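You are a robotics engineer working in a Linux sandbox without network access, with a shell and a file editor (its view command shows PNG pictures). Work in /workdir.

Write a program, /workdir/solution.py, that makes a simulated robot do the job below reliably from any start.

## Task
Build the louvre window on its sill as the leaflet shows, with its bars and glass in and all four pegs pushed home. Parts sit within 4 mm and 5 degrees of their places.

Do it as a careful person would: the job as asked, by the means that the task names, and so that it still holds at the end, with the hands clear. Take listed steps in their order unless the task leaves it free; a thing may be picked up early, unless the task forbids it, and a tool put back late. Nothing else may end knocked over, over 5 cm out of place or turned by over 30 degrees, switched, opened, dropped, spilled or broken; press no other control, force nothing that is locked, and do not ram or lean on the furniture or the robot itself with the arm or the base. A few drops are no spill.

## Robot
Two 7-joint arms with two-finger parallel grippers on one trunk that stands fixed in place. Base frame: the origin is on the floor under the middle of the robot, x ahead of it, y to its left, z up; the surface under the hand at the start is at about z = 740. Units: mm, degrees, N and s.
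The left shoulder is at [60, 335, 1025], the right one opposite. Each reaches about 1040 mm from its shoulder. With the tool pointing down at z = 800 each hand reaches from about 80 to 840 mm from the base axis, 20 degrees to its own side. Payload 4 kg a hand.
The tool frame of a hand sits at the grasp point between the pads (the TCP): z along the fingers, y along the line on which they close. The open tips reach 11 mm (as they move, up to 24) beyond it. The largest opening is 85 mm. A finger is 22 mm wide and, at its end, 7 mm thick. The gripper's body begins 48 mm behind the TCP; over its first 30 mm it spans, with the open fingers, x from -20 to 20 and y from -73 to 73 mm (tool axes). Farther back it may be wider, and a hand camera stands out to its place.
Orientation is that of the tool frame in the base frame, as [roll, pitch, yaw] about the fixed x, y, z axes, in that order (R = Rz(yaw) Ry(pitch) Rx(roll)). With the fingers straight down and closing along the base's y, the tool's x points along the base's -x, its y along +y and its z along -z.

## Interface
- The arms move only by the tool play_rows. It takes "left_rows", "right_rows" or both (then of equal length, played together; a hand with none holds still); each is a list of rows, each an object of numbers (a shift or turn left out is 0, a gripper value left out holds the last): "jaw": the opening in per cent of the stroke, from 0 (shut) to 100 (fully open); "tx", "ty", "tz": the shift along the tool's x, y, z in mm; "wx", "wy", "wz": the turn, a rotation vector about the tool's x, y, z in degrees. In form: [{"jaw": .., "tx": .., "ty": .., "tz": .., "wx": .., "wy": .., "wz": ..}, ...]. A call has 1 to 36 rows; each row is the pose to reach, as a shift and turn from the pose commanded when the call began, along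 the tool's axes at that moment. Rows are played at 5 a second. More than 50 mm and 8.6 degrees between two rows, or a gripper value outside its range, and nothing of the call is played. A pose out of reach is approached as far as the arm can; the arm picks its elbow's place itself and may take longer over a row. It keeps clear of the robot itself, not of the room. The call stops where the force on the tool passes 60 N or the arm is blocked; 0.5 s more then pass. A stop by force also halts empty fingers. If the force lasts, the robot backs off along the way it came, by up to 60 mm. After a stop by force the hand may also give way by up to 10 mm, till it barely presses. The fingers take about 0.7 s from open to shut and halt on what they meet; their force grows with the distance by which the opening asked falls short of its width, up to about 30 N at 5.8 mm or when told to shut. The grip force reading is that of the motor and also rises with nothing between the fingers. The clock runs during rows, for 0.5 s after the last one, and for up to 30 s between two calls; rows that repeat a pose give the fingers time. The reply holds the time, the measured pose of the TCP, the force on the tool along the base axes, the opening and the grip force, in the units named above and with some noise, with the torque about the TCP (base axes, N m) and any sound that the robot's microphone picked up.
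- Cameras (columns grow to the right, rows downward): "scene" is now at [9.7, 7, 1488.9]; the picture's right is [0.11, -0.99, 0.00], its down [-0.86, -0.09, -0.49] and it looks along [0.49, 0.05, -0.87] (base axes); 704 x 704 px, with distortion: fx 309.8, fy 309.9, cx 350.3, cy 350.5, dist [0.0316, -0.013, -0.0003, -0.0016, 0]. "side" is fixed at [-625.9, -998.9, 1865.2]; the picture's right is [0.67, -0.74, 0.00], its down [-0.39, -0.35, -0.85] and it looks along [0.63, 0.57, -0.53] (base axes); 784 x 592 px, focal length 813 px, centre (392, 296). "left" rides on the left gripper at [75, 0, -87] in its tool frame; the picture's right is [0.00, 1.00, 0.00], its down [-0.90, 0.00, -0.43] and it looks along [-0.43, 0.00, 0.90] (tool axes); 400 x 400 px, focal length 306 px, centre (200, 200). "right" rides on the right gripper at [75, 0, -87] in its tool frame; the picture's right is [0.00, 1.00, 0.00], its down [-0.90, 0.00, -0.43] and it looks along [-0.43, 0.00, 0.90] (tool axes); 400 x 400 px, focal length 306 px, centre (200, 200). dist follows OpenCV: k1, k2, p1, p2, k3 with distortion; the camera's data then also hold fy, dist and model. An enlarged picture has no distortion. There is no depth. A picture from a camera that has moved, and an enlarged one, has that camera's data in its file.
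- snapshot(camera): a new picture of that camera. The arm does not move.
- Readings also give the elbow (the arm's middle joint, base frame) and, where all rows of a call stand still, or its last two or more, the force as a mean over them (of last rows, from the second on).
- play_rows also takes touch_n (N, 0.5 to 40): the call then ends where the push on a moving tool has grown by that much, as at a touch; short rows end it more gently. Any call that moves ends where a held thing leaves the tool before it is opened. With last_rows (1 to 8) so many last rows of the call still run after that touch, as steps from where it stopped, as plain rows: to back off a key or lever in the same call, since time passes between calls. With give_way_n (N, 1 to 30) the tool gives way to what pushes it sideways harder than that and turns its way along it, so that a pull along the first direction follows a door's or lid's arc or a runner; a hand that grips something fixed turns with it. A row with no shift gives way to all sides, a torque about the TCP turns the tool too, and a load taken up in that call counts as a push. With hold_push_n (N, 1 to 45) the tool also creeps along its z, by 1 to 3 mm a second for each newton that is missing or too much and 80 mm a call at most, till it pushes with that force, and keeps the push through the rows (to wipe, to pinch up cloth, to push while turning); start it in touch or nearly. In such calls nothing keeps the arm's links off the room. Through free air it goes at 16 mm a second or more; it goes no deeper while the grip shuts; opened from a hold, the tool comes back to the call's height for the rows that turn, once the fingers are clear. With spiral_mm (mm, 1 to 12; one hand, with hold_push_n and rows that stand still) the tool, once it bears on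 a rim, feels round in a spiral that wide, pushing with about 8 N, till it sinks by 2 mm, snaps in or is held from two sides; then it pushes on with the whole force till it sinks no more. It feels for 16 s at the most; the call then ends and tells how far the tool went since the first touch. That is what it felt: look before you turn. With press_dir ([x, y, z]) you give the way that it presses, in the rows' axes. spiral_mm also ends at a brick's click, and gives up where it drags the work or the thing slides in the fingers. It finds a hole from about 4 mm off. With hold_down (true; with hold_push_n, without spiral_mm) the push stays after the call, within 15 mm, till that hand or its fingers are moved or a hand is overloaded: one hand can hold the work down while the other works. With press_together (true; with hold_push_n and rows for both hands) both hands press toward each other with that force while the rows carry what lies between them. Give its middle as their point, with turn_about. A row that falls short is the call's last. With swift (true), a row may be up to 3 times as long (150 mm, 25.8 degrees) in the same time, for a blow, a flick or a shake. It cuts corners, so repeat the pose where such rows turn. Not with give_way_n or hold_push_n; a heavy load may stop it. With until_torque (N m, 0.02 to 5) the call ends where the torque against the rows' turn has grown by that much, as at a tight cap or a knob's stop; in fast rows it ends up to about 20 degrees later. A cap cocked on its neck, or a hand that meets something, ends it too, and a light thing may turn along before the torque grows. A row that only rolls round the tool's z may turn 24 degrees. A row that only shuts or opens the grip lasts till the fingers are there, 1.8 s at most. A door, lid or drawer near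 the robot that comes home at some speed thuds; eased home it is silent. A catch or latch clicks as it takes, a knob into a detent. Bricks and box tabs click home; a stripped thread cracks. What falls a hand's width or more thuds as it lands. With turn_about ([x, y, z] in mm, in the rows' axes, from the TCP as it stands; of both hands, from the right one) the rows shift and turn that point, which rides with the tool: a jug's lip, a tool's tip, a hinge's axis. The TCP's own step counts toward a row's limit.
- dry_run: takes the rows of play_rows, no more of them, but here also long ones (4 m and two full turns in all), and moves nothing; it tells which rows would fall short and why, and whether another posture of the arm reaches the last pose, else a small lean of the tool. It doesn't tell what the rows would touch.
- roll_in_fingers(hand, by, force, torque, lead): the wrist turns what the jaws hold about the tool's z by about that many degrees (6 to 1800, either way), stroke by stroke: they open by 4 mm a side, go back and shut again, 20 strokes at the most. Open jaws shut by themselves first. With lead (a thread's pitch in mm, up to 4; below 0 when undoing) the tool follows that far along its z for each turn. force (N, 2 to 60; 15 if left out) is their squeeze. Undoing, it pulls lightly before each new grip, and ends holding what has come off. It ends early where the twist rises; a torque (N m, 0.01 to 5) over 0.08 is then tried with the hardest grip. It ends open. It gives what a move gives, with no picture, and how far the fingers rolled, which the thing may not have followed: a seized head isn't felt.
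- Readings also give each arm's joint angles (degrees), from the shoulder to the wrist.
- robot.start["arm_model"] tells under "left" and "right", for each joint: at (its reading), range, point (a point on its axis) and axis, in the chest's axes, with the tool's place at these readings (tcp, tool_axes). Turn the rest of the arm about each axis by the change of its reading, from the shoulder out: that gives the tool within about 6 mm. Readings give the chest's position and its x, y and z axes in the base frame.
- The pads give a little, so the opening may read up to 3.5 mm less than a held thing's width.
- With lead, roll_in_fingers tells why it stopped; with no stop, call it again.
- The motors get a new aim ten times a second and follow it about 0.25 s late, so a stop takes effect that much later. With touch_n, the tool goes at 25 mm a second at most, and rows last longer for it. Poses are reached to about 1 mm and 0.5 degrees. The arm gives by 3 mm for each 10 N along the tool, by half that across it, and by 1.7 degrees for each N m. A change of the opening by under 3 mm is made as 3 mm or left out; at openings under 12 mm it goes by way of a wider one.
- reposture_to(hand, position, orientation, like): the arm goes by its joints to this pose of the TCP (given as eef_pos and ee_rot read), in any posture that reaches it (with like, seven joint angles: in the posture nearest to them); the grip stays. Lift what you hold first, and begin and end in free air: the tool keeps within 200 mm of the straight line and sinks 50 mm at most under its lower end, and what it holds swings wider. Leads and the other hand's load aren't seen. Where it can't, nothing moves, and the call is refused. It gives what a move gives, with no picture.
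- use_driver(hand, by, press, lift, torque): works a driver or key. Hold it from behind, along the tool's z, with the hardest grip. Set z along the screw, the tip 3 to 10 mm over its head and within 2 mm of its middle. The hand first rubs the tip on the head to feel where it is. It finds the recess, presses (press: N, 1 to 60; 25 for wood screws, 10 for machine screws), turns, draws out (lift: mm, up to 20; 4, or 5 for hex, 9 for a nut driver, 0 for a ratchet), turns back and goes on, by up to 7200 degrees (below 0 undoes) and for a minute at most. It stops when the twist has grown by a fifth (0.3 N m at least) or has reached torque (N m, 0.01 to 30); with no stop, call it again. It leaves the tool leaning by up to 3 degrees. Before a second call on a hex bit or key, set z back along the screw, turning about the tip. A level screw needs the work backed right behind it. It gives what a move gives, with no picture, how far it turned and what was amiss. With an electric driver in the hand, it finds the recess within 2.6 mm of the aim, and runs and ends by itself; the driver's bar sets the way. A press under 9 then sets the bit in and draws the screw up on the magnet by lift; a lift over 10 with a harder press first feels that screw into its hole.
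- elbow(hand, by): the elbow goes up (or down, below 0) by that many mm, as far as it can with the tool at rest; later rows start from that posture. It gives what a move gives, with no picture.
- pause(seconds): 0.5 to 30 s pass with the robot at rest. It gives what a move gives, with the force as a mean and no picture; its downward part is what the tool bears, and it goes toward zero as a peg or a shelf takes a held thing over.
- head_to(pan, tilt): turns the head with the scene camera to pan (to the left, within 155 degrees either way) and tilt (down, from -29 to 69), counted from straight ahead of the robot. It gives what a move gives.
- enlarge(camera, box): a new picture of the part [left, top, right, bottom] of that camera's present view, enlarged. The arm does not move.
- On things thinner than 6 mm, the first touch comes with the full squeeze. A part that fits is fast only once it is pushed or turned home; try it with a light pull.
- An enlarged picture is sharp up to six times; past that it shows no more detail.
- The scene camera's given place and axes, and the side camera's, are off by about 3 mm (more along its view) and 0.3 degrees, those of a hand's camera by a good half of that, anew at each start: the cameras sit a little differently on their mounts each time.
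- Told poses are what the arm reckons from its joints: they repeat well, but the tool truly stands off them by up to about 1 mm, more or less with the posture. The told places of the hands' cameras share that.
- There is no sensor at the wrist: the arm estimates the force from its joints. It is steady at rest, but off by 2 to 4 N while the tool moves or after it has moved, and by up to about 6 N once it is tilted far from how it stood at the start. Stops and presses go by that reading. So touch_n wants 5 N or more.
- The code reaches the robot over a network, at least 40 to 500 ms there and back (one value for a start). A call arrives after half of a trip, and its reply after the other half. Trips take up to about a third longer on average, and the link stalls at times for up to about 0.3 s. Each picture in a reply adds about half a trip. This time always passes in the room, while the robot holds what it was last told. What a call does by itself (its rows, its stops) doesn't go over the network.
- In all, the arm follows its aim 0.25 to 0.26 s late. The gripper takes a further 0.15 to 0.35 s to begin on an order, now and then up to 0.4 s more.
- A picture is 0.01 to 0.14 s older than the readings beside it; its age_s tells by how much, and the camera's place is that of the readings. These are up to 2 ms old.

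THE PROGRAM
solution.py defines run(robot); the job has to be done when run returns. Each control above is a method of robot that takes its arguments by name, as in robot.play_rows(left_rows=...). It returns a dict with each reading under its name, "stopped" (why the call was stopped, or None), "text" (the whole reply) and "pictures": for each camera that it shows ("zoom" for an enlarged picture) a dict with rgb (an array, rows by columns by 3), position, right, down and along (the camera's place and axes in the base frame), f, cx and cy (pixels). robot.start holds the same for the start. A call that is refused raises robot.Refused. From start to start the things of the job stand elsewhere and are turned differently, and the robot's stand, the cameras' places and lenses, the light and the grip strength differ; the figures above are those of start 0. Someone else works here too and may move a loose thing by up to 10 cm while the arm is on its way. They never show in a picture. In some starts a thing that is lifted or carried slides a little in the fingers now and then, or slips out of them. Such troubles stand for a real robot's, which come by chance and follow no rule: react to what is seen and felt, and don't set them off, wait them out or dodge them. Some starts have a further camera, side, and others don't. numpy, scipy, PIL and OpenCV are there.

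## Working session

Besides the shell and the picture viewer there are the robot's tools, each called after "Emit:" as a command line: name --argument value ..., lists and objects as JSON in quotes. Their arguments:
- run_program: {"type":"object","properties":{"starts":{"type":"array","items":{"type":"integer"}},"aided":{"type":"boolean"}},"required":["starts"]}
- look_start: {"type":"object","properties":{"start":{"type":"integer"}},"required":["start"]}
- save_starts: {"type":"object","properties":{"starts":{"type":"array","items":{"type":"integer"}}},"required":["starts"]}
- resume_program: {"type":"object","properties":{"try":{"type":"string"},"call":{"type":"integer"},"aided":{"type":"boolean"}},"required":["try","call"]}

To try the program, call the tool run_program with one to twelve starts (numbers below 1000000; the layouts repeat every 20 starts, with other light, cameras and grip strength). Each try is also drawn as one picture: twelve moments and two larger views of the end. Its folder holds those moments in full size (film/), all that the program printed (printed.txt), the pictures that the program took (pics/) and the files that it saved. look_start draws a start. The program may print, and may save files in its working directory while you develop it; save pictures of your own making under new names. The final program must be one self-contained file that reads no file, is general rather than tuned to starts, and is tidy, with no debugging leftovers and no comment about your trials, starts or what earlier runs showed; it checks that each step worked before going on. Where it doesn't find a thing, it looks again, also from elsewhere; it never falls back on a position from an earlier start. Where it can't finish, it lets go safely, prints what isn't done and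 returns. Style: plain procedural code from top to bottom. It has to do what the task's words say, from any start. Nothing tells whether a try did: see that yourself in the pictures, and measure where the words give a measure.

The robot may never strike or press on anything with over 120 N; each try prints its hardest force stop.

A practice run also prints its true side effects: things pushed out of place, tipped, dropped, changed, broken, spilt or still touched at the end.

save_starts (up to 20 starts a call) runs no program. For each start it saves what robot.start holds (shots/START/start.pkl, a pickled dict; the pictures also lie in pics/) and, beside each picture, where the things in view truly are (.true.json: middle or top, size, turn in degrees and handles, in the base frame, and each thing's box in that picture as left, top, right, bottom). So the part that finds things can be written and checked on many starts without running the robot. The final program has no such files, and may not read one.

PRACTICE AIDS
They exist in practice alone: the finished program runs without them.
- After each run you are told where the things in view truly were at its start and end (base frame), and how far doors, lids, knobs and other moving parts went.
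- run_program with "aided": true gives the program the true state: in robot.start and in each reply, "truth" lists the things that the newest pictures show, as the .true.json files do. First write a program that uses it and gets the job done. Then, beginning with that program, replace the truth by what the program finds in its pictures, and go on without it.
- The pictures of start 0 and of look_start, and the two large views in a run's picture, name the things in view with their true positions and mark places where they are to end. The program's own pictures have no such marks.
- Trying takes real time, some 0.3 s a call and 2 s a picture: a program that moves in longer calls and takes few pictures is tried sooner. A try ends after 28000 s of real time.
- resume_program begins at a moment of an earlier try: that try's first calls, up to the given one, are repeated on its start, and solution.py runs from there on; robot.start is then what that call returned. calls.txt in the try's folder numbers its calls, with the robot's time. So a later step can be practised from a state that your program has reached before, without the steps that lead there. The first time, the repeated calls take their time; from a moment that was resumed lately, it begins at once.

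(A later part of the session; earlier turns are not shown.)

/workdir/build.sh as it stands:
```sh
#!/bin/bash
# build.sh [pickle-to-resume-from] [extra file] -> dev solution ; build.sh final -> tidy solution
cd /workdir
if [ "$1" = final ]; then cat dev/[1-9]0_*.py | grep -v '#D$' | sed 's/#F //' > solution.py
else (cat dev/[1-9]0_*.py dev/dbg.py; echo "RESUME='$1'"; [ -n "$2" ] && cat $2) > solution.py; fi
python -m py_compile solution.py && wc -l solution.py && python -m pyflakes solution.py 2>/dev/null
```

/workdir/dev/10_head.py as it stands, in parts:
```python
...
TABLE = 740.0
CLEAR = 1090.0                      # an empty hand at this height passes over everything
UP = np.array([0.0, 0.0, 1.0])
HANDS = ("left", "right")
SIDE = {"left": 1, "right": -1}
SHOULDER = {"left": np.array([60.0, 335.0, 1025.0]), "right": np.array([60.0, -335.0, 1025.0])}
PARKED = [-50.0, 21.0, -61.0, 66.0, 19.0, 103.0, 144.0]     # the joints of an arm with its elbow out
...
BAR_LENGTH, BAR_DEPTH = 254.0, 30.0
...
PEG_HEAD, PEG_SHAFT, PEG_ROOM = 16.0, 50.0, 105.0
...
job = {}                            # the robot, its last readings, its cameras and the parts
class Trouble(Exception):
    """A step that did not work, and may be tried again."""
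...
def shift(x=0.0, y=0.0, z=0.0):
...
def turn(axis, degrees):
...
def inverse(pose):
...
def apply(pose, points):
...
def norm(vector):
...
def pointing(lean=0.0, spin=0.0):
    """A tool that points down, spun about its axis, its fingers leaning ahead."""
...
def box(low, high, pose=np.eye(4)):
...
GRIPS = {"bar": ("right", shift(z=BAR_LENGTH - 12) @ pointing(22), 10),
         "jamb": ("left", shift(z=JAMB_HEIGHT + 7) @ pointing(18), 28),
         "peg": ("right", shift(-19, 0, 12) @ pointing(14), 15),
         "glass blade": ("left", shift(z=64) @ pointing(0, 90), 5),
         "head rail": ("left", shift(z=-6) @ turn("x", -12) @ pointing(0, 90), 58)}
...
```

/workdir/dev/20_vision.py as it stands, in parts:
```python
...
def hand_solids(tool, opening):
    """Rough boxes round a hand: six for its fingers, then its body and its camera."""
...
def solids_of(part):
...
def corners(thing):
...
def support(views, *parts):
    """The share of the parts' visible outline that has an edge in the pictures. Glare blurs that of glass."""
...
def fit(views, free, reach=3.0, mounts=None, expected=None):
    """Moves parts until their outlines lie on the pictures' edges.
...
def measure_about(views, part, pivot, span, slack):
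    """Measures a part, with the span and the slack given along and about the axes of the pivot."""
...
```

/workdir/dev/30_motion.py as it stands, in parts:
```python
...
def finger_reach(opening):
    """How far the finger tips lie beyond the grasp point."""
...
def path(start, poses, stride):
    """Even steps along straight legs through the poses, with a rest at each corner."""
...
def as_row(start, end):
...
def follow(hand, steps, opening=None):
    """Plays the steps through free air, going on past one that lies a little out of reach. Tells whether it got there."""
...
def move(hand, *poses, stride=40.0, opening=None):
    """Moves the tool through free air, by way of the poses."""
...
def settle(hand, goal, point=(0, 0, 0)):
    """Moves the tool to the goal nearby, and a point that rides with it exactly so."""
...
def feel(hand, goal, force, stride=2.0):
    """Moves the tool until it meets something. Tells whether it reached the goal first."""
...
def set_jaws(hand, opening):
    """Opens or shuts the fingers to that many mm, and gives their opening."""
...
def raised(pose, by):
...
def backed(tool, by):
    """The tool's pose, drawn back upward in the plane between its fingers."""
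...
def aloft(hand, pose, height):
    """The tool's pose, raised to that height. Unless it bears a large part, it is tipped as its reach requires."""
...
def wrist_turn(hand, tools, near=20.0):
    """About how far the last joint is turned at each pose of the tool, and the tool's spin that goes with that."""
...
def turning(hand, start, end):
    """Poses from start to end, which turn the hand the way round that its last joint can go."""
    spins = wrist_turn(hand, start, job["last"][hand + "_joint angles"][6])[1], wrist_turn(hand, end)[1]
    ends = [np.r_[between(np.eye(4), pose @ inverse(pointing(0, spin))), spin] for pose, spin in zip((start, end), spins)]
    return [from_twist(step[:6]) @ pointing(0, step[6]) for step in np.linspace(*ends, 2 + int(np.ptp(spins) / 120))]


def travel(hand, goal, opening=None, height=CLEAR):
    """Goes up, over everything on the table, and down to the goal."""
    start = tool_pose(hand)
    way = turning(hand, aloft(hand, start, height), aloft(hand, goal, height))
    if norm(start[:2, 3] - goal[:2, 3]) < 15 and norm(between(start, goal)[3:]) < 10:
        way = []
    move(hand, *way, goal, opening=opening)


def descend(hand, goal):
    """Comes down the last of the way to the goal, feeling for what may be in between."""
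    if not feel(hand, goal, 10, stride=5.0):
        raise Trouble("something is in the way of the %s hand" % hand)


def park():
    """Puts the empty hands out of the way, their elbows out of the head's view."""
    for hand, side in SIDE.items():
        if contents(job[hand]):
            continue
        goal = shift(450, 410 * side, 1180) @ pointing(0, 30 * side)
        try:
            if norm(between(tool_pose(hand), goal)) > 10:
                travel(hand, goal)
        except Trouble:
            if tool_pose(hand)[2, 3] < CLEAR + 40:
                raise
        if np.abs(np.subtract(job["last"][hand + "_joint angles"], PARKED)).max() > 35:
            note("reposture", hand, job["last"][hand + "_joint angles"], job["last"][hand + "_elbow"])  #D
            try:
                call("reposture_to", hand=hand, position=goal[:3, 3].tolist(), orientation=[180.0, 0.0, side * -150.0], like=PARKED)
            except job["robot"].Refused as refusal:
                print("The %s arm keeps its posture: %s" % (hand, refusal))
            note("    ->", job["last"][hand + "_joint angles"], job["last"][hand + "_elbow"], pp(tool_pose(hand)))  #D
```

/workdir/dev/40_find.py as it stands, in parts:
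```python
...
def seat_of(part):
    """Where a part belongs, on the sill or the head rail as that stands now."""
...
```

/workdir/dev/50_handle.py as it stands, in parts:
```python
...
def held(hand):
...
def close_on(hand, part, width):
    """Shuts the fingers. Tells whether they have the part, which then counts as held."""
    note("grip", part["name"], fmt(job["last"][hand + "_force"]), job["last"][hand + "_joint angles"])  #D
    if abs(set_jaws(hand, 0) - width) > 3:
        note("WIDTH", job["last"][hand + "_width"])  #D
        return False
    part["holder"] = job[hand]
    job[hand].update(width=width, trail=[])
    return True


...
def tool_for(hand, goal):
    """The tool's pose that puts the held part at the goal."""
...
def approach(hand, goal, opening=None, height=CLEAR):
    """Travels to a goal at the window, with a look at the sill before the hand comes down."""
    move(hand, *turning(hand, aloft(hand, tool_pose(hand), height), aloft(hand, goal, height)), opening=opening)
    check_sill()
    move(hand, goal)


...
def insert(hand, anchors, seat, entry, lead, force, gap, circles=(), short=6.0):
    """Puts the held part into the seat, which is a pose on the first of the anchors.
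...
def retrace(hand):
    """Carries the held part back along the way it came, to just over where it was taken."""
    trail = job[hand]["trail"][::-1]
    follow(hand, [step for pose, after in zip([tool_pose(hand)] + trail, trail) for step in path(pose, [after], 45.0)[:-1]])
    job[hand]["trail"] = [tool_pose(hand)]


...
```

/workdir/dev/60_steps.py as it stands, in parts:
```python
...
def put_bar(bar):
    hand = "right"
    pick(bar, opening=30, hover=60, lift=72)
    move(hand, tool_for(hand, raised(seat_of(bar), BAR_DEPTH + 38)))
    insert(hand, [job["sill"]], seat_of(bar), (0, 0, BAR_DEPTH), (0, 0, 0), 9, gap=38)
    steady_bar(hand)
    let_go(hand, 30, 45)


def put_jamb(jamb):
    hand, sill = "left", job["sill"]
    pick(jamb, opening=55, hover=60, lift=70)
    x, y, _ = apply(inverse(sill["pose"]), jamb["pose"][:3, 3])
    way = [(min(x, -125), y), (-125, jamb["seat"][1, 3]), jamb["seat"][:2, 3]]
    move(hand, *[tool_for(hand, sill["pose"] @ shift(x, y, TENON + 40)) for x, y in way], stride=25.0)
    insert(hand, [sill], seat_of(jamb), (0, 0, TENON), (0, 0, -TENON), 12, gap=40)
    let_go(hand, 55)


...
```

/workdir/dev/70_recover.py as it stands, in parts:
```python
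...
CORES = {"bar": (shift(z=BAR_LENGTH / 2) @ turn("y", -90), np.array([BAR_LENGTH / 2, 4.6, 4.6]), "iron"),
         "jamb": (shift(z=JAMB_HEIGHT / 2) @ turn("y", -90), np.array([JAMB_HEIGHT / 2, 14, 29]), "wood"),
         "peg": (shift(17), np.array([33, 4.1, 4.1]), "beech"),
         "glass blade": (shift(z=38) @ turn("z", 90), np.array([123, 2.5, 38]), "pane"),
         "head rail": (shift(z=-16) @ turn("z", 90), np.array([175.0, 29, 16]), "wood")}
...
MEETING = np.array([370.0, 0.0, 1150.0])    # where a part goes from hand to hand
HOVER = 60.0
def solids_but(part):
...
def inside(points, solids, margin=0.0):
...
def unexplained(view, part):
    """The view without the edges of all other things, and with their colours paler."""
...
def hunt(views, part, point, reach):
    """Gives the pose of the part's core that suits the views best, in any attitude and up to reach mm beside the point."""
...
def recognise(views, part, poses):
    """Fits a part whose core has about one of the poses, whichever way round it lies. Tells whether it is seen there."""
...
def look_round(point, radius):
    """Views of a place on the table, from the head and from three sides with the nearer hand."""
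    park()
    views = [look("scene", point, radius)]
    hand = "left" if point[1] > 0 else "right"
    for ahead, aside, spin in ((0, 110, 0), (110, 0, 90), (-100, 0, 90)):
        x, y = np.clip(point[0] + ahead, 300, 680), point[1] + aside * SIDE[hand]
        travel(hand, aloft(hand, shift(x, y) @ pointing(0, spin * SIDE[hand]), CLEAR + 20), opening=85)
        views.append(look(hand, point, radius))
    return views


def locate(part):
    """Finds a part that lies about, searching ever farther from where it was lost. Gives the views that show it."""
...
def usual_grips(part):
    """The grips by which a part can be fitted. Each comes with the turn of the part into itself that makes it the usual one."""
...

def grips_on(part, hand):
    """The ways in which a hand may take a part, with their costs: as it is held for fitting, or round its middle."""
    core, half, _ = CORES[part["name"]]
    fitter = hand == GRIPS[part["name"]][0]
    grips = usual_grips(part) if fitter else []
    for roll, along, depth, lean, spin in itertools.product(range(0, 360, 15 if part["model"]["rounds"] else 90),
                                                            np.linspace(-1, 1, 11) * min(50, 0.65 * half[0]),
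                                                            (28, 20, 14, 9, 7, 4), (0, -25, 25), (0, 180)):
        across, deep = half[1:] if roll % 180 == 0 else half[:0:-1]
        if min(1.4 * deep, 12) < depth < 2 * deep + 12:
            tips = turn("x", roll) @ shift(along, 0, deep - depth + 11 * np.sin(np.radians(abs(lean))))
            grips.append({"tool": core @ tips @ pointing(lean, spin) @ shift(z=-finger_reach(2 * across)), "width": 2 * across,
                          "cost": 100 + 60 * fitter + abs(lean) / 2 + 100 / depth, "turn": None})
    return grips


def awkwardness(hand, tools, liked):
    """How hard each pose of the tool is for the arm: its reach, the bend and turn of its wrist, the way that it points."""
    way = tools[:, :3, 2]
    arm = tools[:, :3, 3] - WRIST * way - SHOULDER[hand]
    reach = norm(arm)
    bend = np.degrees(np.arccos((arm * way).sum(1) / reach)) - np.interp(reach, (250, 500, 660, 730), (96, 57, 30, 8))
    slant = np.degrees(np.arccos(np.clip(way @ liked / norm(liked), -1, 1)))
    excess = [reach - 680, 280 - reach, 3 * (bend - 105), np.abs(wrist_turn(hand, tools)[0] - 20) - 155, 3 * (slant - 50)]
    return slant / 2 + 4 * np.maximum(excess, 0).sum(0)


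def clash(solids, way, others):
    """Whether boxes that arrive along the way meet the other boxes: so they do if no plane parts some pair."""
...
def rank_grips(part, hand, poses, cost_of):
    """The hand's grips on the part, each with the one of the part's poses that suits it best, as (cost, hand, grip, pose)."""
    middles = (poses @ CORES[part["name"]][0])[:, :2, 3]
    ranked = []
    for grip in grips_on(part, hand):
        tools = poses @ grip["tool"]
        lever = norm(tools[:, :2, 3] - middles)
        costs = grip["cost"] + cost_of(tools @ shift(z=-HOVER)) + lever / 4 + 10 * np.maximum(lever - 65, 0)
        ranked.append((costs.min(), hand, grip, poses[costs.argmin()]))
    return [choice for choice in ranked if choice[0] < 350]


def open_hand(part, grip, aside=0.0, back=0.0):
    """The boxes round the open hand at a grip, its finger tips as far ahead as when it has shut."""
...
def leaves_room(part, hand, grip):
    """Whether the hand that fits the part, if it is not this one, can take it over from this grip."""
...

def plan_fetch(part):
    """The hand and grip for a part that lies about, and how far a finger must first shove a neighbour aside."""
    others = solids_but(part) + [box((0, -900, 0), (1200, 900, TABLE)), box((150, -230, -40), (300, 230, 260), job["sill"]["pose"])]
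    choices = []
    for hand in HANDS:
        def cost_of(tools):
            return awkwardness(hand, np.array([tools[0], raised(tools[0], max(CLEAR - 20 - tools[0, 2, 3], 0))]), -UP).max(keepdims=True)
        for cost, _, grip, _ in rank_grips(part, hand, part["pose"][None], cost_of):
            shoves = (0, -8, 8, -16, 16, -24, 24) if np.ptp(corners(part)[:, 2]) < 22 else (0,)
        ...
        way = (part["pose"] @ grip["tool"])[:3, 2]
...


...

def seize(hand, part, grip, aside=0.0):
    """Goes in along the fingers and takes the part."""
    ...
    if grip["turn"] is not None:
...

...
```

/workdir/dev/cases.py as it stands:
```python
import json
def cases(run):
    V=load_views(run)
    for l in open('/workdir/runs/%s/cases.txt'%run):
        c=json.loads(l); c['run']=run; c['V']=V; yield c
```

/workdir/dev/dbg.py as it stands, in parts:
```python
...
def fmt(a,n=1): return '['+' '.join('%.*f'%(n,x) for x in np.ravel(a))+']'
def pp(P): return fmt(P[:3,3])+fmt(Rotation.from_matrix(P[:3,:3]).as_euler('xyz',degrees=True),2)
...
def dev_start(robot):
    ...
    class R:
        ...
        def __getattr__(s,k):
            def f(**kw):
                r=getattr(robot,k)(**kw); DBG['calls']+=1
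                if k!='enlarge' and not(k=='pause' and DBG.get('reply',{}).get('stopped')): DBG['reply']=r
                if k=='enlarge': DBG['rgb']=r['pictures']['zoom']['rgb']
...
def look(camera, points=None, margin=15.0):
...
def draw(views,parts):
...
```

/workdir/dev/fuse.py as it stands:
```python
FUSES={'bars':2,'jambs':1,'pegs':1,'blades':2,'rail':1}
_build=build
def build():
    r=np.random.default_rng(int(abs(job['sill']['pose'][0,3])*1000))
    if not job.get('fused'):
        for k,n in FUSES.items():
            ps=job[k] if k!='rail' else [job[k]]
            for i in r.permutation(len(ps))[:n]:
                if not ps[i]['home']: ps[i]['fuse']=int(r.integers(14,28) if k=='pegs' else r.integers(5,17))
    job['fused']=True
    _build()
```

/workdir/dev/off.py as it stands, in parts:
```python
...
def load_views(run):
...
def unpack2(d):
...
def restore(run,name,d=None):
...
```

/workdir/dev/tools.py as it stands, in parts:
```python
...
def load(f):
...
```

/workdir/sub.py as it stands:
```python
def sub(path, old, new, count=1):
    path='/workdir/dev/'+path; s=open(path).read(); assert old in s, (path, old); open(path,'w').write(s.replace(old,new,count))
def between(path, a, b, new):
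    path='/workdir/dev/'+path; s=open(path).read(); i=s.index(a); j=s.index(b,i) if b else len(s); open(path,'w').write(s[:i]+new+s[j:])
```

View /tmp/a.png

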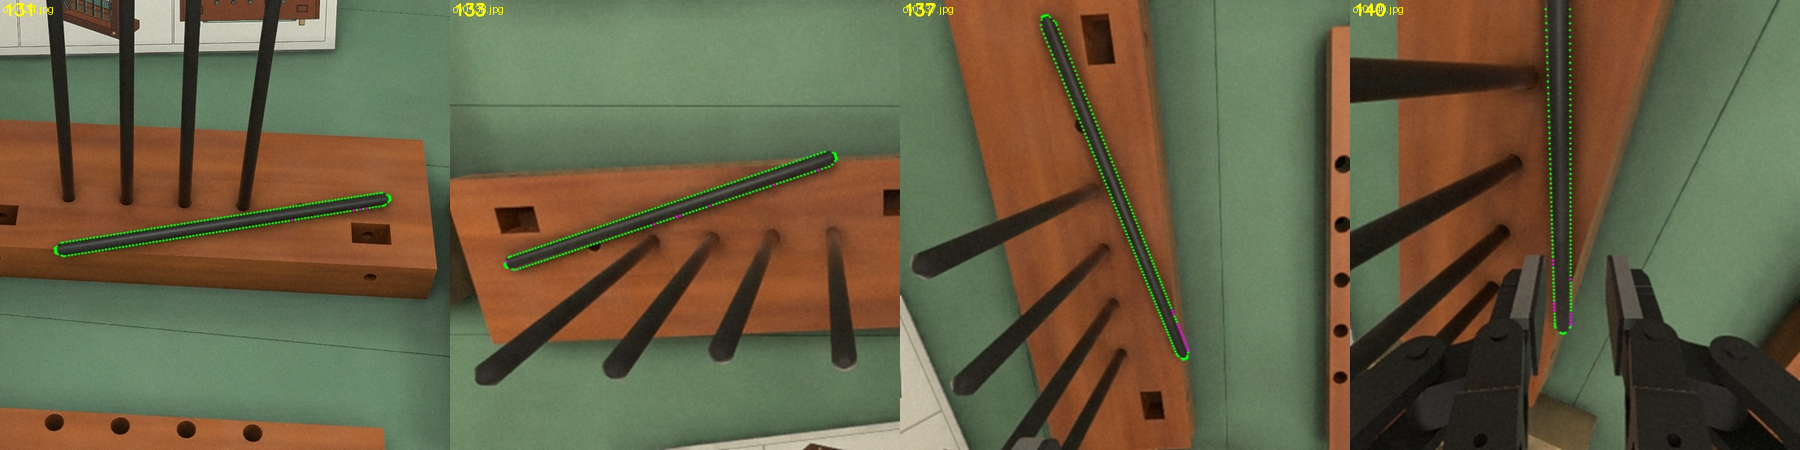

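```bash
cd /workdir && python - <<'E'
import sys; sys.path.insert(0,'/workdir')
from sub import *
between('30_motion.py','def travel(','def descend','''def route(hand, goal, height=CLEAR):
    """The poses that lead up and over everything on the table, to above the goal."""
    return turning(hand, aloft(hand, tool_pose(hand), height), aloft(hand, goal, height))


def travel(hand, goal, opening=None, height=CLEAR):
    twist = between(tool_pose(hand), goal)
    near = norm(tool_pose(hand)[:2, 3] - goal[:2, 3]) < 15 and norm(twist[3:]) < 10
    move(hand, *([] if near else route(hand, goal, height)), goal, opening=opening)


def can_follow(hand, poses):
    rows = [as_row(tool_pose(hand), pose) for pose in poses]
    return "short" not in job["robot"].dry_run(**{hand + "_rows": rows})["text"]


''')
sub('30_motion.py','def park():','''def parking(hand):
    return shift(450, 410 * SIDE[hand], 1180) @ pointing(0, 30 * SIDE[hand])


def park():''')
sub('30_motion.py','goal = shift(450, 410 * side, 1180) @ pointing(0, 30 * side)','goal = parking(hand)')
sub('50_handle.py','*turning(hand, aloft(hand, tool_pose(hand), height), aloft(hand, goal, height)), opening','*route(hand, goal, height), opening')
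sub('50_handle.py','job[hand].update(width=width, trail=[])','job[hand].update(width=width, trail=[tool_pose(hand)])')
sub('50_handle.py','''    follow(hand, [step for pose, after in zip([tool_pose(hand)] + trail, trail) for step in path(pose, [after], 45.0)[:-1]])''',
'''    follow(hand, [step for pose, after in zip([tool_pose(hand)] + trail, trail) for step in path(pose, [after], 45.0)[:-1]] + trail[-1:])''')
sub('60_steps.py','''lift=72)
    move(hand, tool_for(hand, raised(seat_of(bar), BAR_DEPTH + 38)))''','''lift=59)
    move(hand, tool_for(hand, raised(seat_of(bar), BAR_DEPTH + 26)), stride=20.0)''')
sub('60_steps.py','9, gap=38)','9, gap=26)')
sub('60_steps.py','hover=60, lift=70)','hover=60, lift=56)')
sub('60_steps.py','TENON + 40)) for x, y in way], stride=25.0)','TENON + 26)) for x, y in way], stride=14.0)')
sub('60_steps.py','12, gap=40)','12, gap=26)')
sub('70_recover.py','''        x, y = np.clip(point[0] + ahead, 300, 680), point[1] + aside * SIDE[hand]
''','''        x, y = np.clip(point[:2] + (ahead, aside * SIDE[hand]), (300, -600), (680, 600))
        spin += max(np.degrees(np.arctan2(abs(y) - SHOULDER["left"][1], x)), 0) * 1.3
''')
between('70_recover.py','def grips_on','def awkwardness','''def grips_on(part, hand):
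    """The ways in which a hand may take a part, with their costs: as it is held for fitting, or anywhere round its core."""
    core, half, _ = CORES[part["name"]]
    fitter = hand == GRIPS[part["name"]][0]
    grips = usual_grips(part) if fitter else []
    rolls = range(0, 360, 12 if part["model"]["rounds"] else 90)
    places = np.linspace(-1, 1, 15) * (112 if part["name"] == "bar" else min(63, 0.7 * half[0]))
    for roll, along, depth, lean, spin in itertools.product(rolls, places, (28, 20, 14, 9, 7.5, 4), (0, -20, 20), (0, 180)):
        across, deep = half[1:] if roll % 180 == 0 else half[:0:-1]
        if min(1.4 * deep, 12) < depth < 2 * deep + 10:
            tool = core @ turn("x", roll) @ shift(along, 0, deep - depth) @ pointing(lean, spin) @ shift(z=-finger_reach(2 * across))
            grips.append({"tool": tool, "width": 2 * across, "cost": 90 + 60 * fitter + abs(lean) / 2 + 200 / depth, "turn": None})
    return grips


''')
sub('70_recover.py',' + lever / 4 + 10 * np.maximum(lever - 65, 0)',' + lever / 4 + np.maximum(lever - 60, 0)')
between('70_recover.py','def plan_fetch','def seize','''def first_workable(part, choices, is_clear, moves):
    """The cheapest choice that is clear of other things and that the arms can follow, of those unlike any tried before."""
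    tried = part.setdefault("tried", [])
    for cost, hand, grip, pose in sorted(choices, key=lambda choice: choice[0])[:12000]:
        tool = pose @ grip["tool"]
        if any(norm(tool[:3, 3] - old[:3, 3]) < 20 and np.trace(tool[:3, :3].T @ old[:3, :3]) > 2.8 for old in tried):
            continue
        if is_clear(grip, pose) and leaves_room(part, hand, grip):
            tried.append(tool)
            note("plan", hand, "%.0f" % cost, grip["turn"] is not None, grip.get("aside", ""), grip["width"], pp(tool), len(tried))  #D
            if all(can_follow(*move) for move in moves(hand, grip, pose)):
                return hand, grip, pose
    tried.clear()
    raise Trouble("no hand can get at the " + part["name"])


def plan_fetch(part):
    """The hand and grip for a part that lies about. For a low one, a finger may first shove a neighbour aside."""
    room = [box((0, -900, 0), (1200, 900, TABLE)), box((150, -230, -40), (300, 230, 260), job["sill"]["pose"])]
    others = room + solids_but(part)
    firm = room + [solid for other in job["parts"] if other["holder"] or other is part for solid in solids_of(other)]

    def is_clear(grip, pose):
        way, aside = (pose @ grip["tool"])[:3, 2], grip["aside"]
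        return not (clash(open_hand(part, grip), way, firm) or clash(open_hand(part, grip, aside), way, others)
                    or clash(open_hand(part, grip, aside, HOVER), -UP, others + solids_of(part)))

    def moves(hand, grip, pose):
        tool = pose @ grip["tool"]
        return [(hand, [*route(hand, tool @ shift(z=-HOVER)), tool @ shift(z=-HOVER), tool, backed(tool, 85)])]

    choices = []
    for hand in HANDS:
        for cost, _, grip, pose in rank_grips(part, hand, part["pose"][None], lambda tools: awkwardness(hand, tools, -UP)):
            low = np.ptp(corners(part)[:, 2]) < 22 and abs((pose @ grip["tool"])[2, 1]) < 0.15
            choices += [(cost + 60 * bool(aside) + abs(aside), hand, {**grip, "aside": aside}, pose)
                        for aside in ((0, -8, 8, -16, 16, -24, 24) if low else (0,))]
    return first_workable(part, choices, is_clear, moves)[:2]


def to_meeting(hand, tool):
    """The poses that take a held part up and to where the other hand gets at it."""
    part, start = held(hand), tool_pose(hand)
    over = shift(*MEETING - (part["pose"] @ CORES[part["name"]][0])[:3, 3]) @ start
    return [raised(start, max(CLEAR - 50 - corners(part)[:, 2].min(), 0)), *turning(hand, over, tool)]


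def from_meeting(hand, tool):
    """The poses that lead an empty hand from a part in the other one to where it parks."""
    hover = tool @ shift(z=-HOVER)
    return [hover, *turning(hand, shift(y=180 * SIDE[hand]) @ hover, parking(hand))]


def uprighting(hand, part, tool):
    """The poses that turn a part in its usual grip upright."""
    usual = GRIPS[part["name"]][1]
    return turning(hand, tool, shift(*tool[:3, 3] - usual[:3, 3]) @ usual)


def plan_passing(giver, taker):
    """The taker's grip on the part that the giver holds, and the part's pose for that."""
    part = held(giver)
    others = [(pose, half + 4) for pose, half in hand_solids(tool_pose(giver), job[giver]["width"] + 14)] + solids_of(part)

    def is_clear(grip, pose):
        inward = (part["pose"] @ inverse(pose))[:3, 1] * SIDE[giver]
        return not (clash(open_hand(part, grip), (part["pose"] @ grip["tool"])[:3, 2], others)
                    or clash(open_hand(part, grip, 0, HOVER), inward, others))

    def moves(_, grip, pose):
        giving, taking = tool_for(giver, pose), pose @ grip["tool"]
        after = [] if grip["turn"] is None else uprighting(taker, part, taking)
        return [(giver, to_meeting(giver, giving) + from_meeting(giver, giving)), (taker, [*from_meeting(taker, taking)[::-1], taking, *after])]

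    poses = np.tile(shift(*MEETING), (6000, 1, 1))
    poses[:, :3, :3] = Rotation.random(len(poses), job["random"]).as_matrix()
    poses = poses @ inverse(CORES[part["name"]][0])
    costs = awkwardness(giver, tool_for(giver, poses), np.array([0.3, -0.8 * SIDE[giver], -0.5]))
    poses, costs = poses[costs < 30], costs[costs < 30]
    choices = rank_grips(part, taker, poses, lambda tools: costs + awkwardness(taker, tools, np.array([0.3, -0.7 * SIDE[taker], -0.7])))
    return first_workable(part, choices, is_clear, moves)[1:]


''')
between('70_recover.py','def seize',None,'''def seize(hand, part, grip):
    """Goes in along the fingers and takes the part."""
    start, goal, aside = tool_pose(hand), part["pose"] @ grip["tool"], grip.get("aside", 0)
    settle(hand, goal @ shift(0, aside, 10 - HOVER))
    if aside and feel(hand, goal @ shift(0, aside, -16), 8, stride=4.0):
        move(hand, goal @ shift(0, -3 * np.sign(aside), -16), goal @ shift(z=-16), stride=3.0)
    feel(hand, goal, 8, stride=4.0)
    note("seize", fmt(between(goal, tool_pose(hand))))  #D
    if not (norm(between(goal, tool_pose(hand))) < 4 and close_on(hand, part, grip["width"])):
        set_jaws(hand, grip["width"] + 14)
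        move(hand, start, stride=15.0)
        raise Trouble("cannot get hold of the " + part["name"])
    part["tried"].clear()
    if grip["turn"] is not None:
        part.update(pose=part["pose"] @ grip["turn"], astray=False)


def fetch_stray(part):
    """Takes up a part that lies about, with whichever hand and grip can get at it."""
    views = locate(part)
    park()
    hand, grip = plan_fetch(part)
    travel(hand, part["pose"] @ grip["tool"] @ shift(0, grip["aside"], -HOVER), grip["width"] + 14)
    views.append(look(hand))
    fit(views, [(part, (2, 2, 2, 2, 2, 2))])
    note("near", fmt([support([v], part) for v in views], 2)); draw(views[-1:], [part])  #D
    seize(hand, part, grip)
    if part["name"] == "peg":
        sunk = inside(apply(part["pose"], np.outer(range(PEG_SHAFT), (1, 0, 0))), solids_but(part)).sum()
        move(hand, tool_for(hand, part["pose"] @ shift(-sunk - 4 if sunk else 0)), stride=6.0)
    move(hand, backed(tool_pose(hand), 85), stride=10.0)
    job[hand]["trail"] = [tool_pose(hand)]


def pass_over(part):
    """Passes the held part to the other hand, unless it turns out to have swung in the fingers."""
    giver, taker = HANDS if part["holder"] is job["left"] else HANDS[::-1]
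    grip, pose = plan_passing(giver, taker)
    move(giver, *to_meeting(giver, tool_for(giver, pose)), stride=25.0)
    way = from_meeting(taker, part["pose"] @ grip["tool"])
    move(taker, *way[::-1], stride=25.0, opening=grip["width"] + 14)
    views, before = [look(taker), look("scene", corners(part), 60)], part["pose"]
    for span in ((10, 4, 10, 6, 10, 4), (25, 4, 20, 6, 90, 4)):
        part["pose"] = before
        seen = measure_about(views, part, tool_pose(giver), span, np.array(span) / 2)
        note("offered", fmt(between(before, part["pose"])), fmt([support([v], part) for v in views], 2), job["last"][giver + "_joint angles"]); draw(views, [part])  #D
        if seen > 0.7:
            break
    else:
        part["pose"] = before
    if seen > 0.7 and norm(between(before @ grip["tool"], part["pose"] @ grip["tool"])) < 20:
        seize(taker, part, grip)
        set_jaws(giver, job[giver]["width"] + 14)
        move(giver, *from_meeting(giver, tool_pose(giver)), stride=25.0)
    else:
        move(taker, *way, stride=25.0)
    park()


def recover(part):
    """Brings a part that is astray into the usual grip of its hand, and holds it upright."""
    if part["holder"] is None:
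        fetch_stray(part)
    for _ in range(3):
        if part["astray"]:
            pass_over(part)
    hand = GRIPS[part["name"]][0]
    if not part["astray"] and (part["name"] in ("bar", "jamb") or tool_pose(hand)[2, 3] > CLEAR):
        move(hand, *uprighting(hand, part, tool_pose(hand)))
        job[hand]["trail"] = [tool_pose(hand)]
''')
sub('dbg.py',"if k!='enlarge' and","if k not in('enlarge','dry_run') and")
E
cat > dev/t21.py <<'E'
exec(open('/workdir/dev/off.py').read()); exec(open('/workdir/dev/cases.py').read())
import ik,os
LOG=[]
def note(*a): LOG.append(' '.join(map(str,a)))
TP={}
def tool_pose(h): return TP[h]
def can_follow(h,p): return True
def chain(part):
    for h in HANDS: TP[h]=parking(h)
    t0=time.time(); part['holder']=None; part['tried']=[]; job['random']=np.random.default_rng(0)
    try:
        hand,grip=plan_fetch(part); print(LOG[-1],'along %.0f'%(inverse(CORES[part['name']][0])@grip['tool'])[0,3],'%.0fs'%(time.time()-t0))
        for _ in range(3):
            if grip['turn'] is not None: break
            part['holder']=job[hand]; TP[hand]=part['pose']@grip['tool']; job[hand]['width']=grip['width']; giver=hand; part['tried']=[]
            hand=HANDS[hand=='left']; t0=time.time(); grip,part['pose']=plan_passing(giver,hand); print('     ',LOG[-1],'%.0fs'%(time.time()-t0))
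    except (Lost,Trouble) as e: print(e,'%.0fs'%(time.time()-t0))
    sys.stdout.flush()
if 'start' in sys.argv[1]:
    for a in sys.argv[1:]:   # run:save:call
        run,name,i=a.split(':'); restore(run,name,load_views(run)[int(i)]); print(a,end=': '); chain([p for p in job['parts'] if p['astray']][0])
    sys.exit()
for r in map(int,sys.argv[1].split(',')):
    for c in cases('039_start%d'%r):
        t=c['truth']
        if t['centre'][2]<700 or (len(sys.argv)>2 and c['name'] not in sys.argv[2]) or (r,c['n']) in((42,2),(42,4),(42,10),(44,1),(44,2),(44,4),(42,8),(44,8),(54,8)): continue
        restore(c['run'],'drop%d'%c['n']); job["rail"]["model"]=RAIL; part=job['parts'][c['part']]; part['holder']=None; job['random']=np.random.default_rng(0)
        f='/tmp/pose_%d_%d.npy'%(r,c['n'])
        if os.path.exists(f): part['pose']=np.load(f)
        else:
            views=[unpack2(c['V'][i]) for i in c['views']]; half=CORES[part['name']][1]
            recognise(views,part,[hunt(s,part,np.array(t['centre']),half[0]/2+10) for s in([unexplained(v,part) for v in views],views)]); np.save(f,part['pose'])
        print(r,c['n'],c['name'],t['centre'],t['tilt'],end=': '); chain(part)
E
./build.sh "" ; (python dev/t21.py 041_start63:bar5_1:140 041_start62:bar4_1:170 041_start62:bar4_2:203 > /tmp/o1 2>&1 & python dev/t21.py 42,54 bar,peg > /tmp/o2 2>&1; wait; cat /tmp/o1 /tmp/o2 | cut -c1-190)
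```

```text
1802 solution.py
041_start63:bar5_1:140: Traceback (most recent call last):
  File "/workdir/dev/t21.py", line 21, in <module>
    run,name,i=a.split(':'); restore(run,name,load_views(run)[int(i)]); print(a,end=': '); chain([p for p in job['parts'] if p['astray']][0])
                                                                                           ~~~~~^^^^^^^^^^^^^^^^^^^^^^^^^^^^^^^^^^^^^^^^^^^^^
  File "/workdir/dev/t21.py", line 12, in chain
    hand,grip=plan_fetch(part); print(LOG[-1],'along %.0f'%(inverse(CORES[part['name']][0])@grip['tool'])[0,3],'%.0fs'%(time.time()-t0))
              ~~~~~~~~~~^^^^^^
  File "lib", line 1529, in plan_fetch
  File "lib", line 1502, in first_workable
  File "lib", line 1521, in moves
  File "lib", line 747, in route
  File "lib", line 740, in turning
KeyError: 'last'
42 1 bar [548.0, 143.0, 785.0] 90: Traceback (most recent call last):
  File "/workdir/dev/t21.py", line 33, in <module>
    print(r,c['n'],c['name'],t['centre'],t['tilt'],end=': '); chain(part)
                                                              ~~~~~^^^^^^
  File "/workdir/dev/t21.py", line 12, in chain
    hand,grip=plan_fetch(part); print(LOG[-1],'along %.0f'%(inverse(CORES[part['name']][0])@grip['tool'])[0,3],'%.0fs'%(time.time()-t0))
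              ~~~~~~~~~~^^^^^^
  File "lib", line 1529, in plan_fetch
  File "lib", line 1502, in first_workable
  File "lib", line 1521, in moves
  File "lib", line 747, in route
  File "lib", line 740, in turning
KeyError: 'last'
```

```bash
cd /workdir && python - <<'E'
import sys; sys.path.insert(0,'/workdir')
from sub import *
sub('30_motion.py','wrist_turn(hand, start, job["last"][hand + "_joint angles"][6])[1]','wrist_turn(hand, start, 10 + job["last"][hand + "_joint angles"][6] / 3.5)[1]')
sub('t21.py',"    for h in HANDS: TP[h]=parking(h)\n","    for h in HANDS: TP[h]=parking(h)\n    job['last']={h+'_joint angles':PARKED for h in HANDS}\n")
E
./build.sh "" ; (python dev/t21.py 041_start63:bar5_1:140 041_start62:bar4_1:170 041_start62:bar4_2:203 > /tmp/o1 2>&1 & python dev/t21.py 42,54 bar,peg > /tmp/o2 2>&1; wait; cat /tmp/o1 /tmp/o2 | cut -c1-190)
```

```text
1802 solution.py
041_start63:bar5_1:140: plan left 153 False 0 9.2 [582.2 -70.1 803.7][-179.15 0.19 -72.46] 1 along -80 3s
      plan right 26 True  10 [365.3 -56.3 1257.0][155.50 40.62 -150.19] 1 3s
041_start62:bar4_1:170: plan left 174 False 0 9.2 [560.8 -17.5 804.3][177.06 0.19 -92.89] 1 along -96 3s
      plan right 29 True  10 [388.9 -35.9 1257.6][157.72 25.08 -148.25] 1 3s
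041_start62:bar4_2:203: plan left 134 False 0 9.2 [478.6 156.9 798.7][160.70 -0.26 131.55] 1 along -64 2s
      plan right 18 True  10 [362.0 -51.0 1252.8][161.96 44.15 -138.62] 1 2s
42 1 bar [548.0, 143.0, 785.0] 90: plan left 155 False 0 9.2 [552.1 175.1 805.4][-174.63 -0.04 88.05] 1 along -32 3s
      plan right 17 True  10 [363.3 -54.5 1251.0][161.23 46.13 -135.67] 1 3s
42 6 peg [484.0, -273.0, 746.0] 86: plan right 173 False 0 8.2 [483.4 -276.1 766.4][174.19 -14.82 135.32] 1 along -3 2s
      plan left 123 False  8.2 [380.5 14.0 1175.2][-139.18 30.92 -180.00] 1 2s
      plan right 11 True  15 [393.9 -18.4 1173.1][-133.17 -17.93 -8.02] 1 2s
54 1 bar [545.0, -73.0, 785.0] 90: plan left 114 False 0 9.2 [545.0 -72.8 804.1][177.61 0.38 48.05] 1 along 0 2s
      plan right 19 True  10 [372.2 -45.8 1255.5][161.63 39.56 -134.32] 1 2s
54 2 bar [434.0, 62.0, 745.0] 90: plan left 191 False -16 9.2 [430.6 60.8 766.6][-175.63 0.66 -89.46] 1 along 0 4s
      plan right 20 True  10 [367.5 -46.5 1255.1][160.44 39.11 -143.10] 1 2s
54 4 peg [430.0, -176.0, 786.0] 86: plan right 12 True 0 15 [396.0 -176.3 802.6][-173.44 3.67 -177.80] 1 along -36 2s
54 6 peg [376.0, -347.0, 746.0] 86: plan right 130 True 0 15 [342.0 -339.1 768.1][178.29 8.30 164.54] 1 along -36 2s
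```

```bash
cd /workdir && sed -i "s/^FUSES=.*/FUSES={'bars':1,'jambs':0,'pegs':0,'blades':2,'rail':1}/" dev/fuse.py && ./build.sh "" dev/fuse.py
```

```text
1813 solution.py
```

Emit:
run_program --starts '[66,67,68,69]'

```text
start 66: the program ran to its end; ended at 1422 s after 791 calls; force stops 0; side effects: none; picture: runs/043_start66/film.png
truly, at the start (base frame, mm): window sill middle [592.0, 39.0, 760.0], turned -92.0 degrees; left jamb middle [459.0, 322.0, 885.0], turned -93.0 degrees; right jamb middle [580.0, 328.0, 885.0], turned -93.0 degrees; burglar bar middle [455.0, -211.0, 875.0], turned -89.0 degrees; burglar bar middle [497.0, -204.0, 875.0], turned -89.0 degrees; burglar bar middle [539.0, -209.0, 875.0], turned -89.0 degrees; burglar bar middle [581.0, -202.0, 875.0], turned -89.0 degrees; burglar bar middle [622.0, -207.0, 875.0], turned -89.0 degrees; glass blade middle [518.0, 525.0, 788.0], turned 22.0 degrees; glass blade middle [531.0, 491.0, 788.0], turned 22.0 degrees; glass blade middle [544.0, 458.0, 788.0], turned 22.0 degrees; head rail middle [371.0, 36.0, 756.0], turned -91.0 degrees; frame peg middle [540.0, -300.0, 763.0], turned -95.0 degrees; frame peg middle [537.0, -332.0, 763.0], turned -95.0 degrees; frame peg middle [534.0, -364.0, 763.0], turned -95.0 degrees; frame peg middle [531.0, -396.0, 763.0], turned -95.0 degrees
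truly, at the end (base frame, mm): window sill middle [564.0, 45.0, 760.0], turned -80.0 degrees; left jamb middle [509.0, 171.0, 885.0], turned -80.0 degrees; right jamb middle [553.0, -91.0, 885.0], turned -80.0 degrees; burglar bar middle [533.0, 132.0, 877.0], turned -72.0 degrees; burglar bar middle [544.0, 87.0, 877.0], turned -72.0 degrees; burglar bar middle [550.0, 46.0, 877.0], turned -72.0 degrees; burglar bar middle [556.0, 2.0, 877.0], turned -80.0 degrees; burglar bar middle [566.0, -44.0, 877.0], turned -72.0 degrees; glass blade middle [495.0, 517.0, 797.0], turned 21.0 degrees; glass blade middle [519.0, 37.0, 885.0], turned -80.0 degrees; glass blade middle [544.0, 457.0, 788.0], turned 22.0 degrees; head rail middle [518.0, 324.0, 796.0], turned 180.0 degrees; frame peg middle [540.0, -300.0, 763.0], turned -95.0 degrees; frame peg middle [537.0, -332.0, 763.0], turned -97.0 degrees; frame peg middle [542.0, -99.0, 765.0], turned -82.0 degrees; frame peg middle [496.0, 174.0, 765.0], turned -81.0 degrees
Looking again, as the bar or its place is not to be seen where it should be.
Looking again, as the bar or its place is not to be seen where it should be.
Looking again, as the bar or its place is not to be seen where it should be.
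Looking again, as the bar or its place is not to be seen where it should be.
Looking again, as the bar or its place is not to be seen where it should be.
Looking again, as the bar or its place is not to be seen where it should be.
Looking again, as the right arm did not get where it was sent.
Looking again, as the peg or its place is not to be seen where it should be.
Looking again, as the head rail slipped out of the fingers.
Looking again, as the glass blade slipped out of the fingers.
Looking again, as the glass blade slipped out of the fingers.
Looking again, as cannot get hold of the glass blade.
Looking again, as cannot get hold of the glass blade.
Looking again, as cannot get hold of the glass blade.
Looking again, as cannot get hold of the glass blade.
Looking again, as cannot get hold of the glass blade.
Looking again, as cannot get hold of the glass blade.
Looking again, as cannot get hold of the glass blade.
Looking again, as cannot get hold of the glass blade.
Stopping, as the glass blade does not go home.
Not in place: head rail, glass blade, peg, peg.

start 67: the program ran to its end; ended at 445 s after 185 calls; force stops 0; side effects: none; picture: runs/043_start67/film.png
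truly, at the start (base frame, mm): window sill middle [584.0, 49.0, 760.0], turned -91.0 degrees; left jamb middle [468.0, 301.0, 885.0], turned -84.0 degrees; right jamb middle [586.0, 327.0, 885.0], turned -84.0 degrees; burglar bar middle [375.0, -209.0, 875.0], turned -86.0 degrees; burglar bar middle [418.0, -201.0, 875.0], turned -86.0 degrees; burglar bar middle [459.0, -203.0, 875.0], turned -86.0 degrees; burglar bar middle [501.0, -195.0, 875.0], turned -86.0 degrees; burglar bar middle [543.0, -197.0, 875.0], turned -86.0 degrees; glass blade middle [624.0, 503.0, 788.0], turned 21.0 degrees; glass blade middle [636.0, 470.0, 788.0], turned 21.0 degrees; glass blade middle [649.0, 436.0, 788.0], turned 21.0 degrees; head rail middle [366.0, 47.0, 756.0], turned -92.0 degrees; frame peg middle [421.0, -314.0, 763.0], turned -61.0 degrees; frame peg middle [437.0, -342.0, 763.0], turned -61.0 degrees; frame peg middle [452.0, -370.0, 763.0], turned -61.0 degrees; frame peg middle [468.0, -397.0, 763.0], turned -61.0 degrees
truly, at the end (base frame, mm): window sill middle [584.0, 49.0, 760.0], turned -91.0 degrees; left jamb middle [468.0, 301.0, 885.0], turned -84.0 degrees; right jamb middle [586.0, 327.0, 885.0], turned -84.0 degrees; burglar bar middle [571.0, 135.0, 877.0], turned -79.0 degrees; burglar bar middle [575.0, 95.0, 877.0], turned -81.0 degrees; burglar bar middle [571.0, 49.0, 877.0], turned -82.0 degrees; burglar bar middle [568.0, 4.0, 877.0], turned -88.0 degrees; burglar bar middle [605.0, 3.0, 785.0], turned -21.0 degrees; glass blade middle [624.0, 503.0, 788.0], turned 21.0 degrees; glass blade middle [636.0, 470.0, 788.0], turned 21.0 degrees; glass blade middle [649.0, 436.0, 788.0], turned 21.0 degrees; head rail middle [366.0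, 47.0, 756.0], turned -92.0 degrees; frame peg middle [421.0, -314.0, 763.0], turned -61.0 degrees; frame peg middle [437.0, -342.0, 763.0], turned -61.0 degrees; frame peg middle [452.0, -370.0, 763.0], turned -61.0 degrees; frame peg middle [468.0, -397.0, 763.0], turned -61.0 degrees
Looking again, as the bar slipped out of the fingers.
Stopping, as cannot find the bar.
Not in place: head rail, bar, jamb, jamb, glass blade, glass blade, glass blade, peg, peg, peg, peg.

start 68: the program ran to its end; ended at 780 s after 458 calls; force stops 0; side effects: none; picture: runs/043_start68/film.png
truly, at the start (base frame, mm): window sill middle [574.0, 56.0, 760.0], turned -80.0 degrees; left jamb middle [534.0, 307.0, 885.0], turned -90.0 degrees; right jamb middle [654.0, 320.0, 885.0], turned -90.0 degrees; burglar bar middle [446.0, -201.0, 875.0], turned -96.0 degrees; burglar bar middle [489.0, -201.0, 875.0], turned -96.0 degrees; burglar bar middle [530.0, -210.0, 875.0], turned -96.0 degrees; burglar bar middle [573.0, -210.0, 875.0], turned -96.0 degrees; burglar bar middle [613.0, -220.0, 875.0], turned -96.0 degrees; glass blade middle [530.0, 483.0, 788.0], turned 8.0 degrees; glass blade middle [535.0, 447.0, 788.0], turned 8.0 degrees; glass blade middle [540.0, 412.0, 788.0], turned 8.0 degrees; head rail middle [388.0, 100.0, 756.0], turned -97.0 degrees; frame peg middle [628.0, -304.0, 763.0], turned -110.0 degrees; frame peg middle [617.0, -334.0, 763.0], turned -110.0 degrees; frame peg middle [606.0, -364.0, 763.0], turned -110.0 degrees; frame peg middle [595.0, -394.0, 763.0], turned -110.0 degrees
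truly, at the end (base frame, mm): window sill middle [574.0, 56.0, 760.0], turned -80.0 degrees; left jamb middle [518.0, 182.0, 885.0], turned -81.0 degrees; right jamb middle [562.0, -80.0, 885.0], turned -79.0 degrees; burglar bar middle [546.0, 141.0, 877.0], turned -73.0 degrees; burglar bar middle [553.0, 97.0, 877.0], turned -75.0 degrees; burglar bar middle [558.0, 55.0, 877.0], turned 107.0 degrees; burglar bar middle [570.0, 12.0, 877.0], turned -78.0 degrees; burglar bar middle [576.0, -33.0, 877.0], turned -80.0 degrees; glass blade middle [530.0, 483.0, 788.0], turned 8.0 degrees; glass blade middle [535.0, 447.0, 788.0], turned 8.0 degrees; glass blade middle [540.0, 412.0, 788.0], turned 8.0 degrees; head rail middle [370.0, 7.0, 756.0], turned 90.0 degrees; frame peg middle [628.0, -304.0, 763.0], turned -110.0 degrees; frame peg middle [617.0, -334.0, 763.0], turned -110.0 degrees; frame peg middle [606.0, -364.0, 763.0], turned -110.0 degrees; frame peg middle [595.0, -394.0, 763.0], turned -110.0 degrees
Looking again, as the bar slipped out of the fingers.
Looking again, as the head rail slipped out of the fingers.
Looking again, as cannot find the jamb stand.
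Looking again, as cannot find the jamb stand.
Looking again, as cannot find the jamb stand.
Looking again, as cannot find the jamb stand.
Looking again, as cannot find the jamb stand.
Looking again, as cannot find the jamb stand.
Stopping, as the peg does not go home.
Not in place: head rail, glass blade, glass blade, glass blade, peg, peg, peg, peg.

start 69: the program ran to its end; ended at 147 s after 88 calls; force stops 0; side effects: none; picture: runs/043_start69/film.png
truly, at the start (base frame, mm): window sill middle [564.0, 63.0, 760.0], turned -89.0 degrees; left jamb middle [393.0, 304.0, 885.0], turned -87.0 degrees; right jamb middle [513.0, 324.0, 885.0], turned -87.0 degrees; burglar bar middle [413.0, -215.0, 875.0], turned -87.0 degrees; burglar bar middle [455.0, -207.0, 875.0], turned -87.0 degrees; burglar bar middle [497.0, -210.0, 875.0], turned -87.0 degrees; burglar bar middle [539.0, -202.0, 875.0], turned -87.0 degrees; burglar bar middle [580.0, -205.0, 875.0], turned -87.0 degrees; glass blade middle [518.0, 472.0, 788.0], turned 4.0 degrees; glass blade middle [521.0, 436.0, 788.0], turned 4.0 degrees; glass blade middle [524.0, 401.0, 788.0], turned 4.0 degrees; head rail middle [409.0, 57.0, 756.0], turned -102.0 degrees; frame peg middle [614.0, -327.0, 763.0], turned -68.0 degrees; frame peg middle [626.0, -357.0, 763.0], turned -68.0 degrees; frame peg middle [638.0, -386.0, 763.0], turned -68.0 degrees; frame peg middle [650.0, -416.0, 763.0], turned -68.0 degrees
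truly, at the end (base frame, mm): window sill middle [564.0, 63.0, 760.0], turned -89.0 degrees; left jamb middle [393.0, 304.0, 885.0], turned -87.0 degrees; right jamb middle [513.0, 324.0, 885.0], turned -87.0 degrees; burglar bar middle [551.0, 148.0, 877.0], turned -78.0 degrees; burglar bar middle [553.0, 109.0, 877.0], turned -79.0 degrees; burglar bar middle [677.0, 68.0, 745.0], turned -177.0 degrees; burglar bar middle [539.0, -202.0, 875.0], turned -87.0 degrees; burglar bar middle [580.0, -205.0, 875.0], turned -87.0 degrees; glass blade middle [518.0, 472.0, 788.0], turned 4.0 degrees; glass blade middle [521.0, 436.0, 788.0], turned 4.0 degrees; glass blade middle [524.0, 401.0, 788.0], turned 4.0 degrees; head rail middle [409.0, 57.0, 756.0], turned -102.0 degrees; frame peg middle [614.0, -327.0, 763.0], turned -68.0 degrees; frame peg middle [626.0, -357.0, 763.0], turned -68.0 degrees; frame peg middle [638.0, -386.0, 763.0], turned -68.0 degrees; frame peg middle [650.0, -416.0, 763.0], turned -68.0 degrees
Looking again, as the right arm did not get where it was sent.
Stopping, as the bar slipped out of the fingers.
Not in place: head rail, bar, bar, bar, jamb, jamb, glass blade, glass blade, glass blade, peg, peg, peg, peg.
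```

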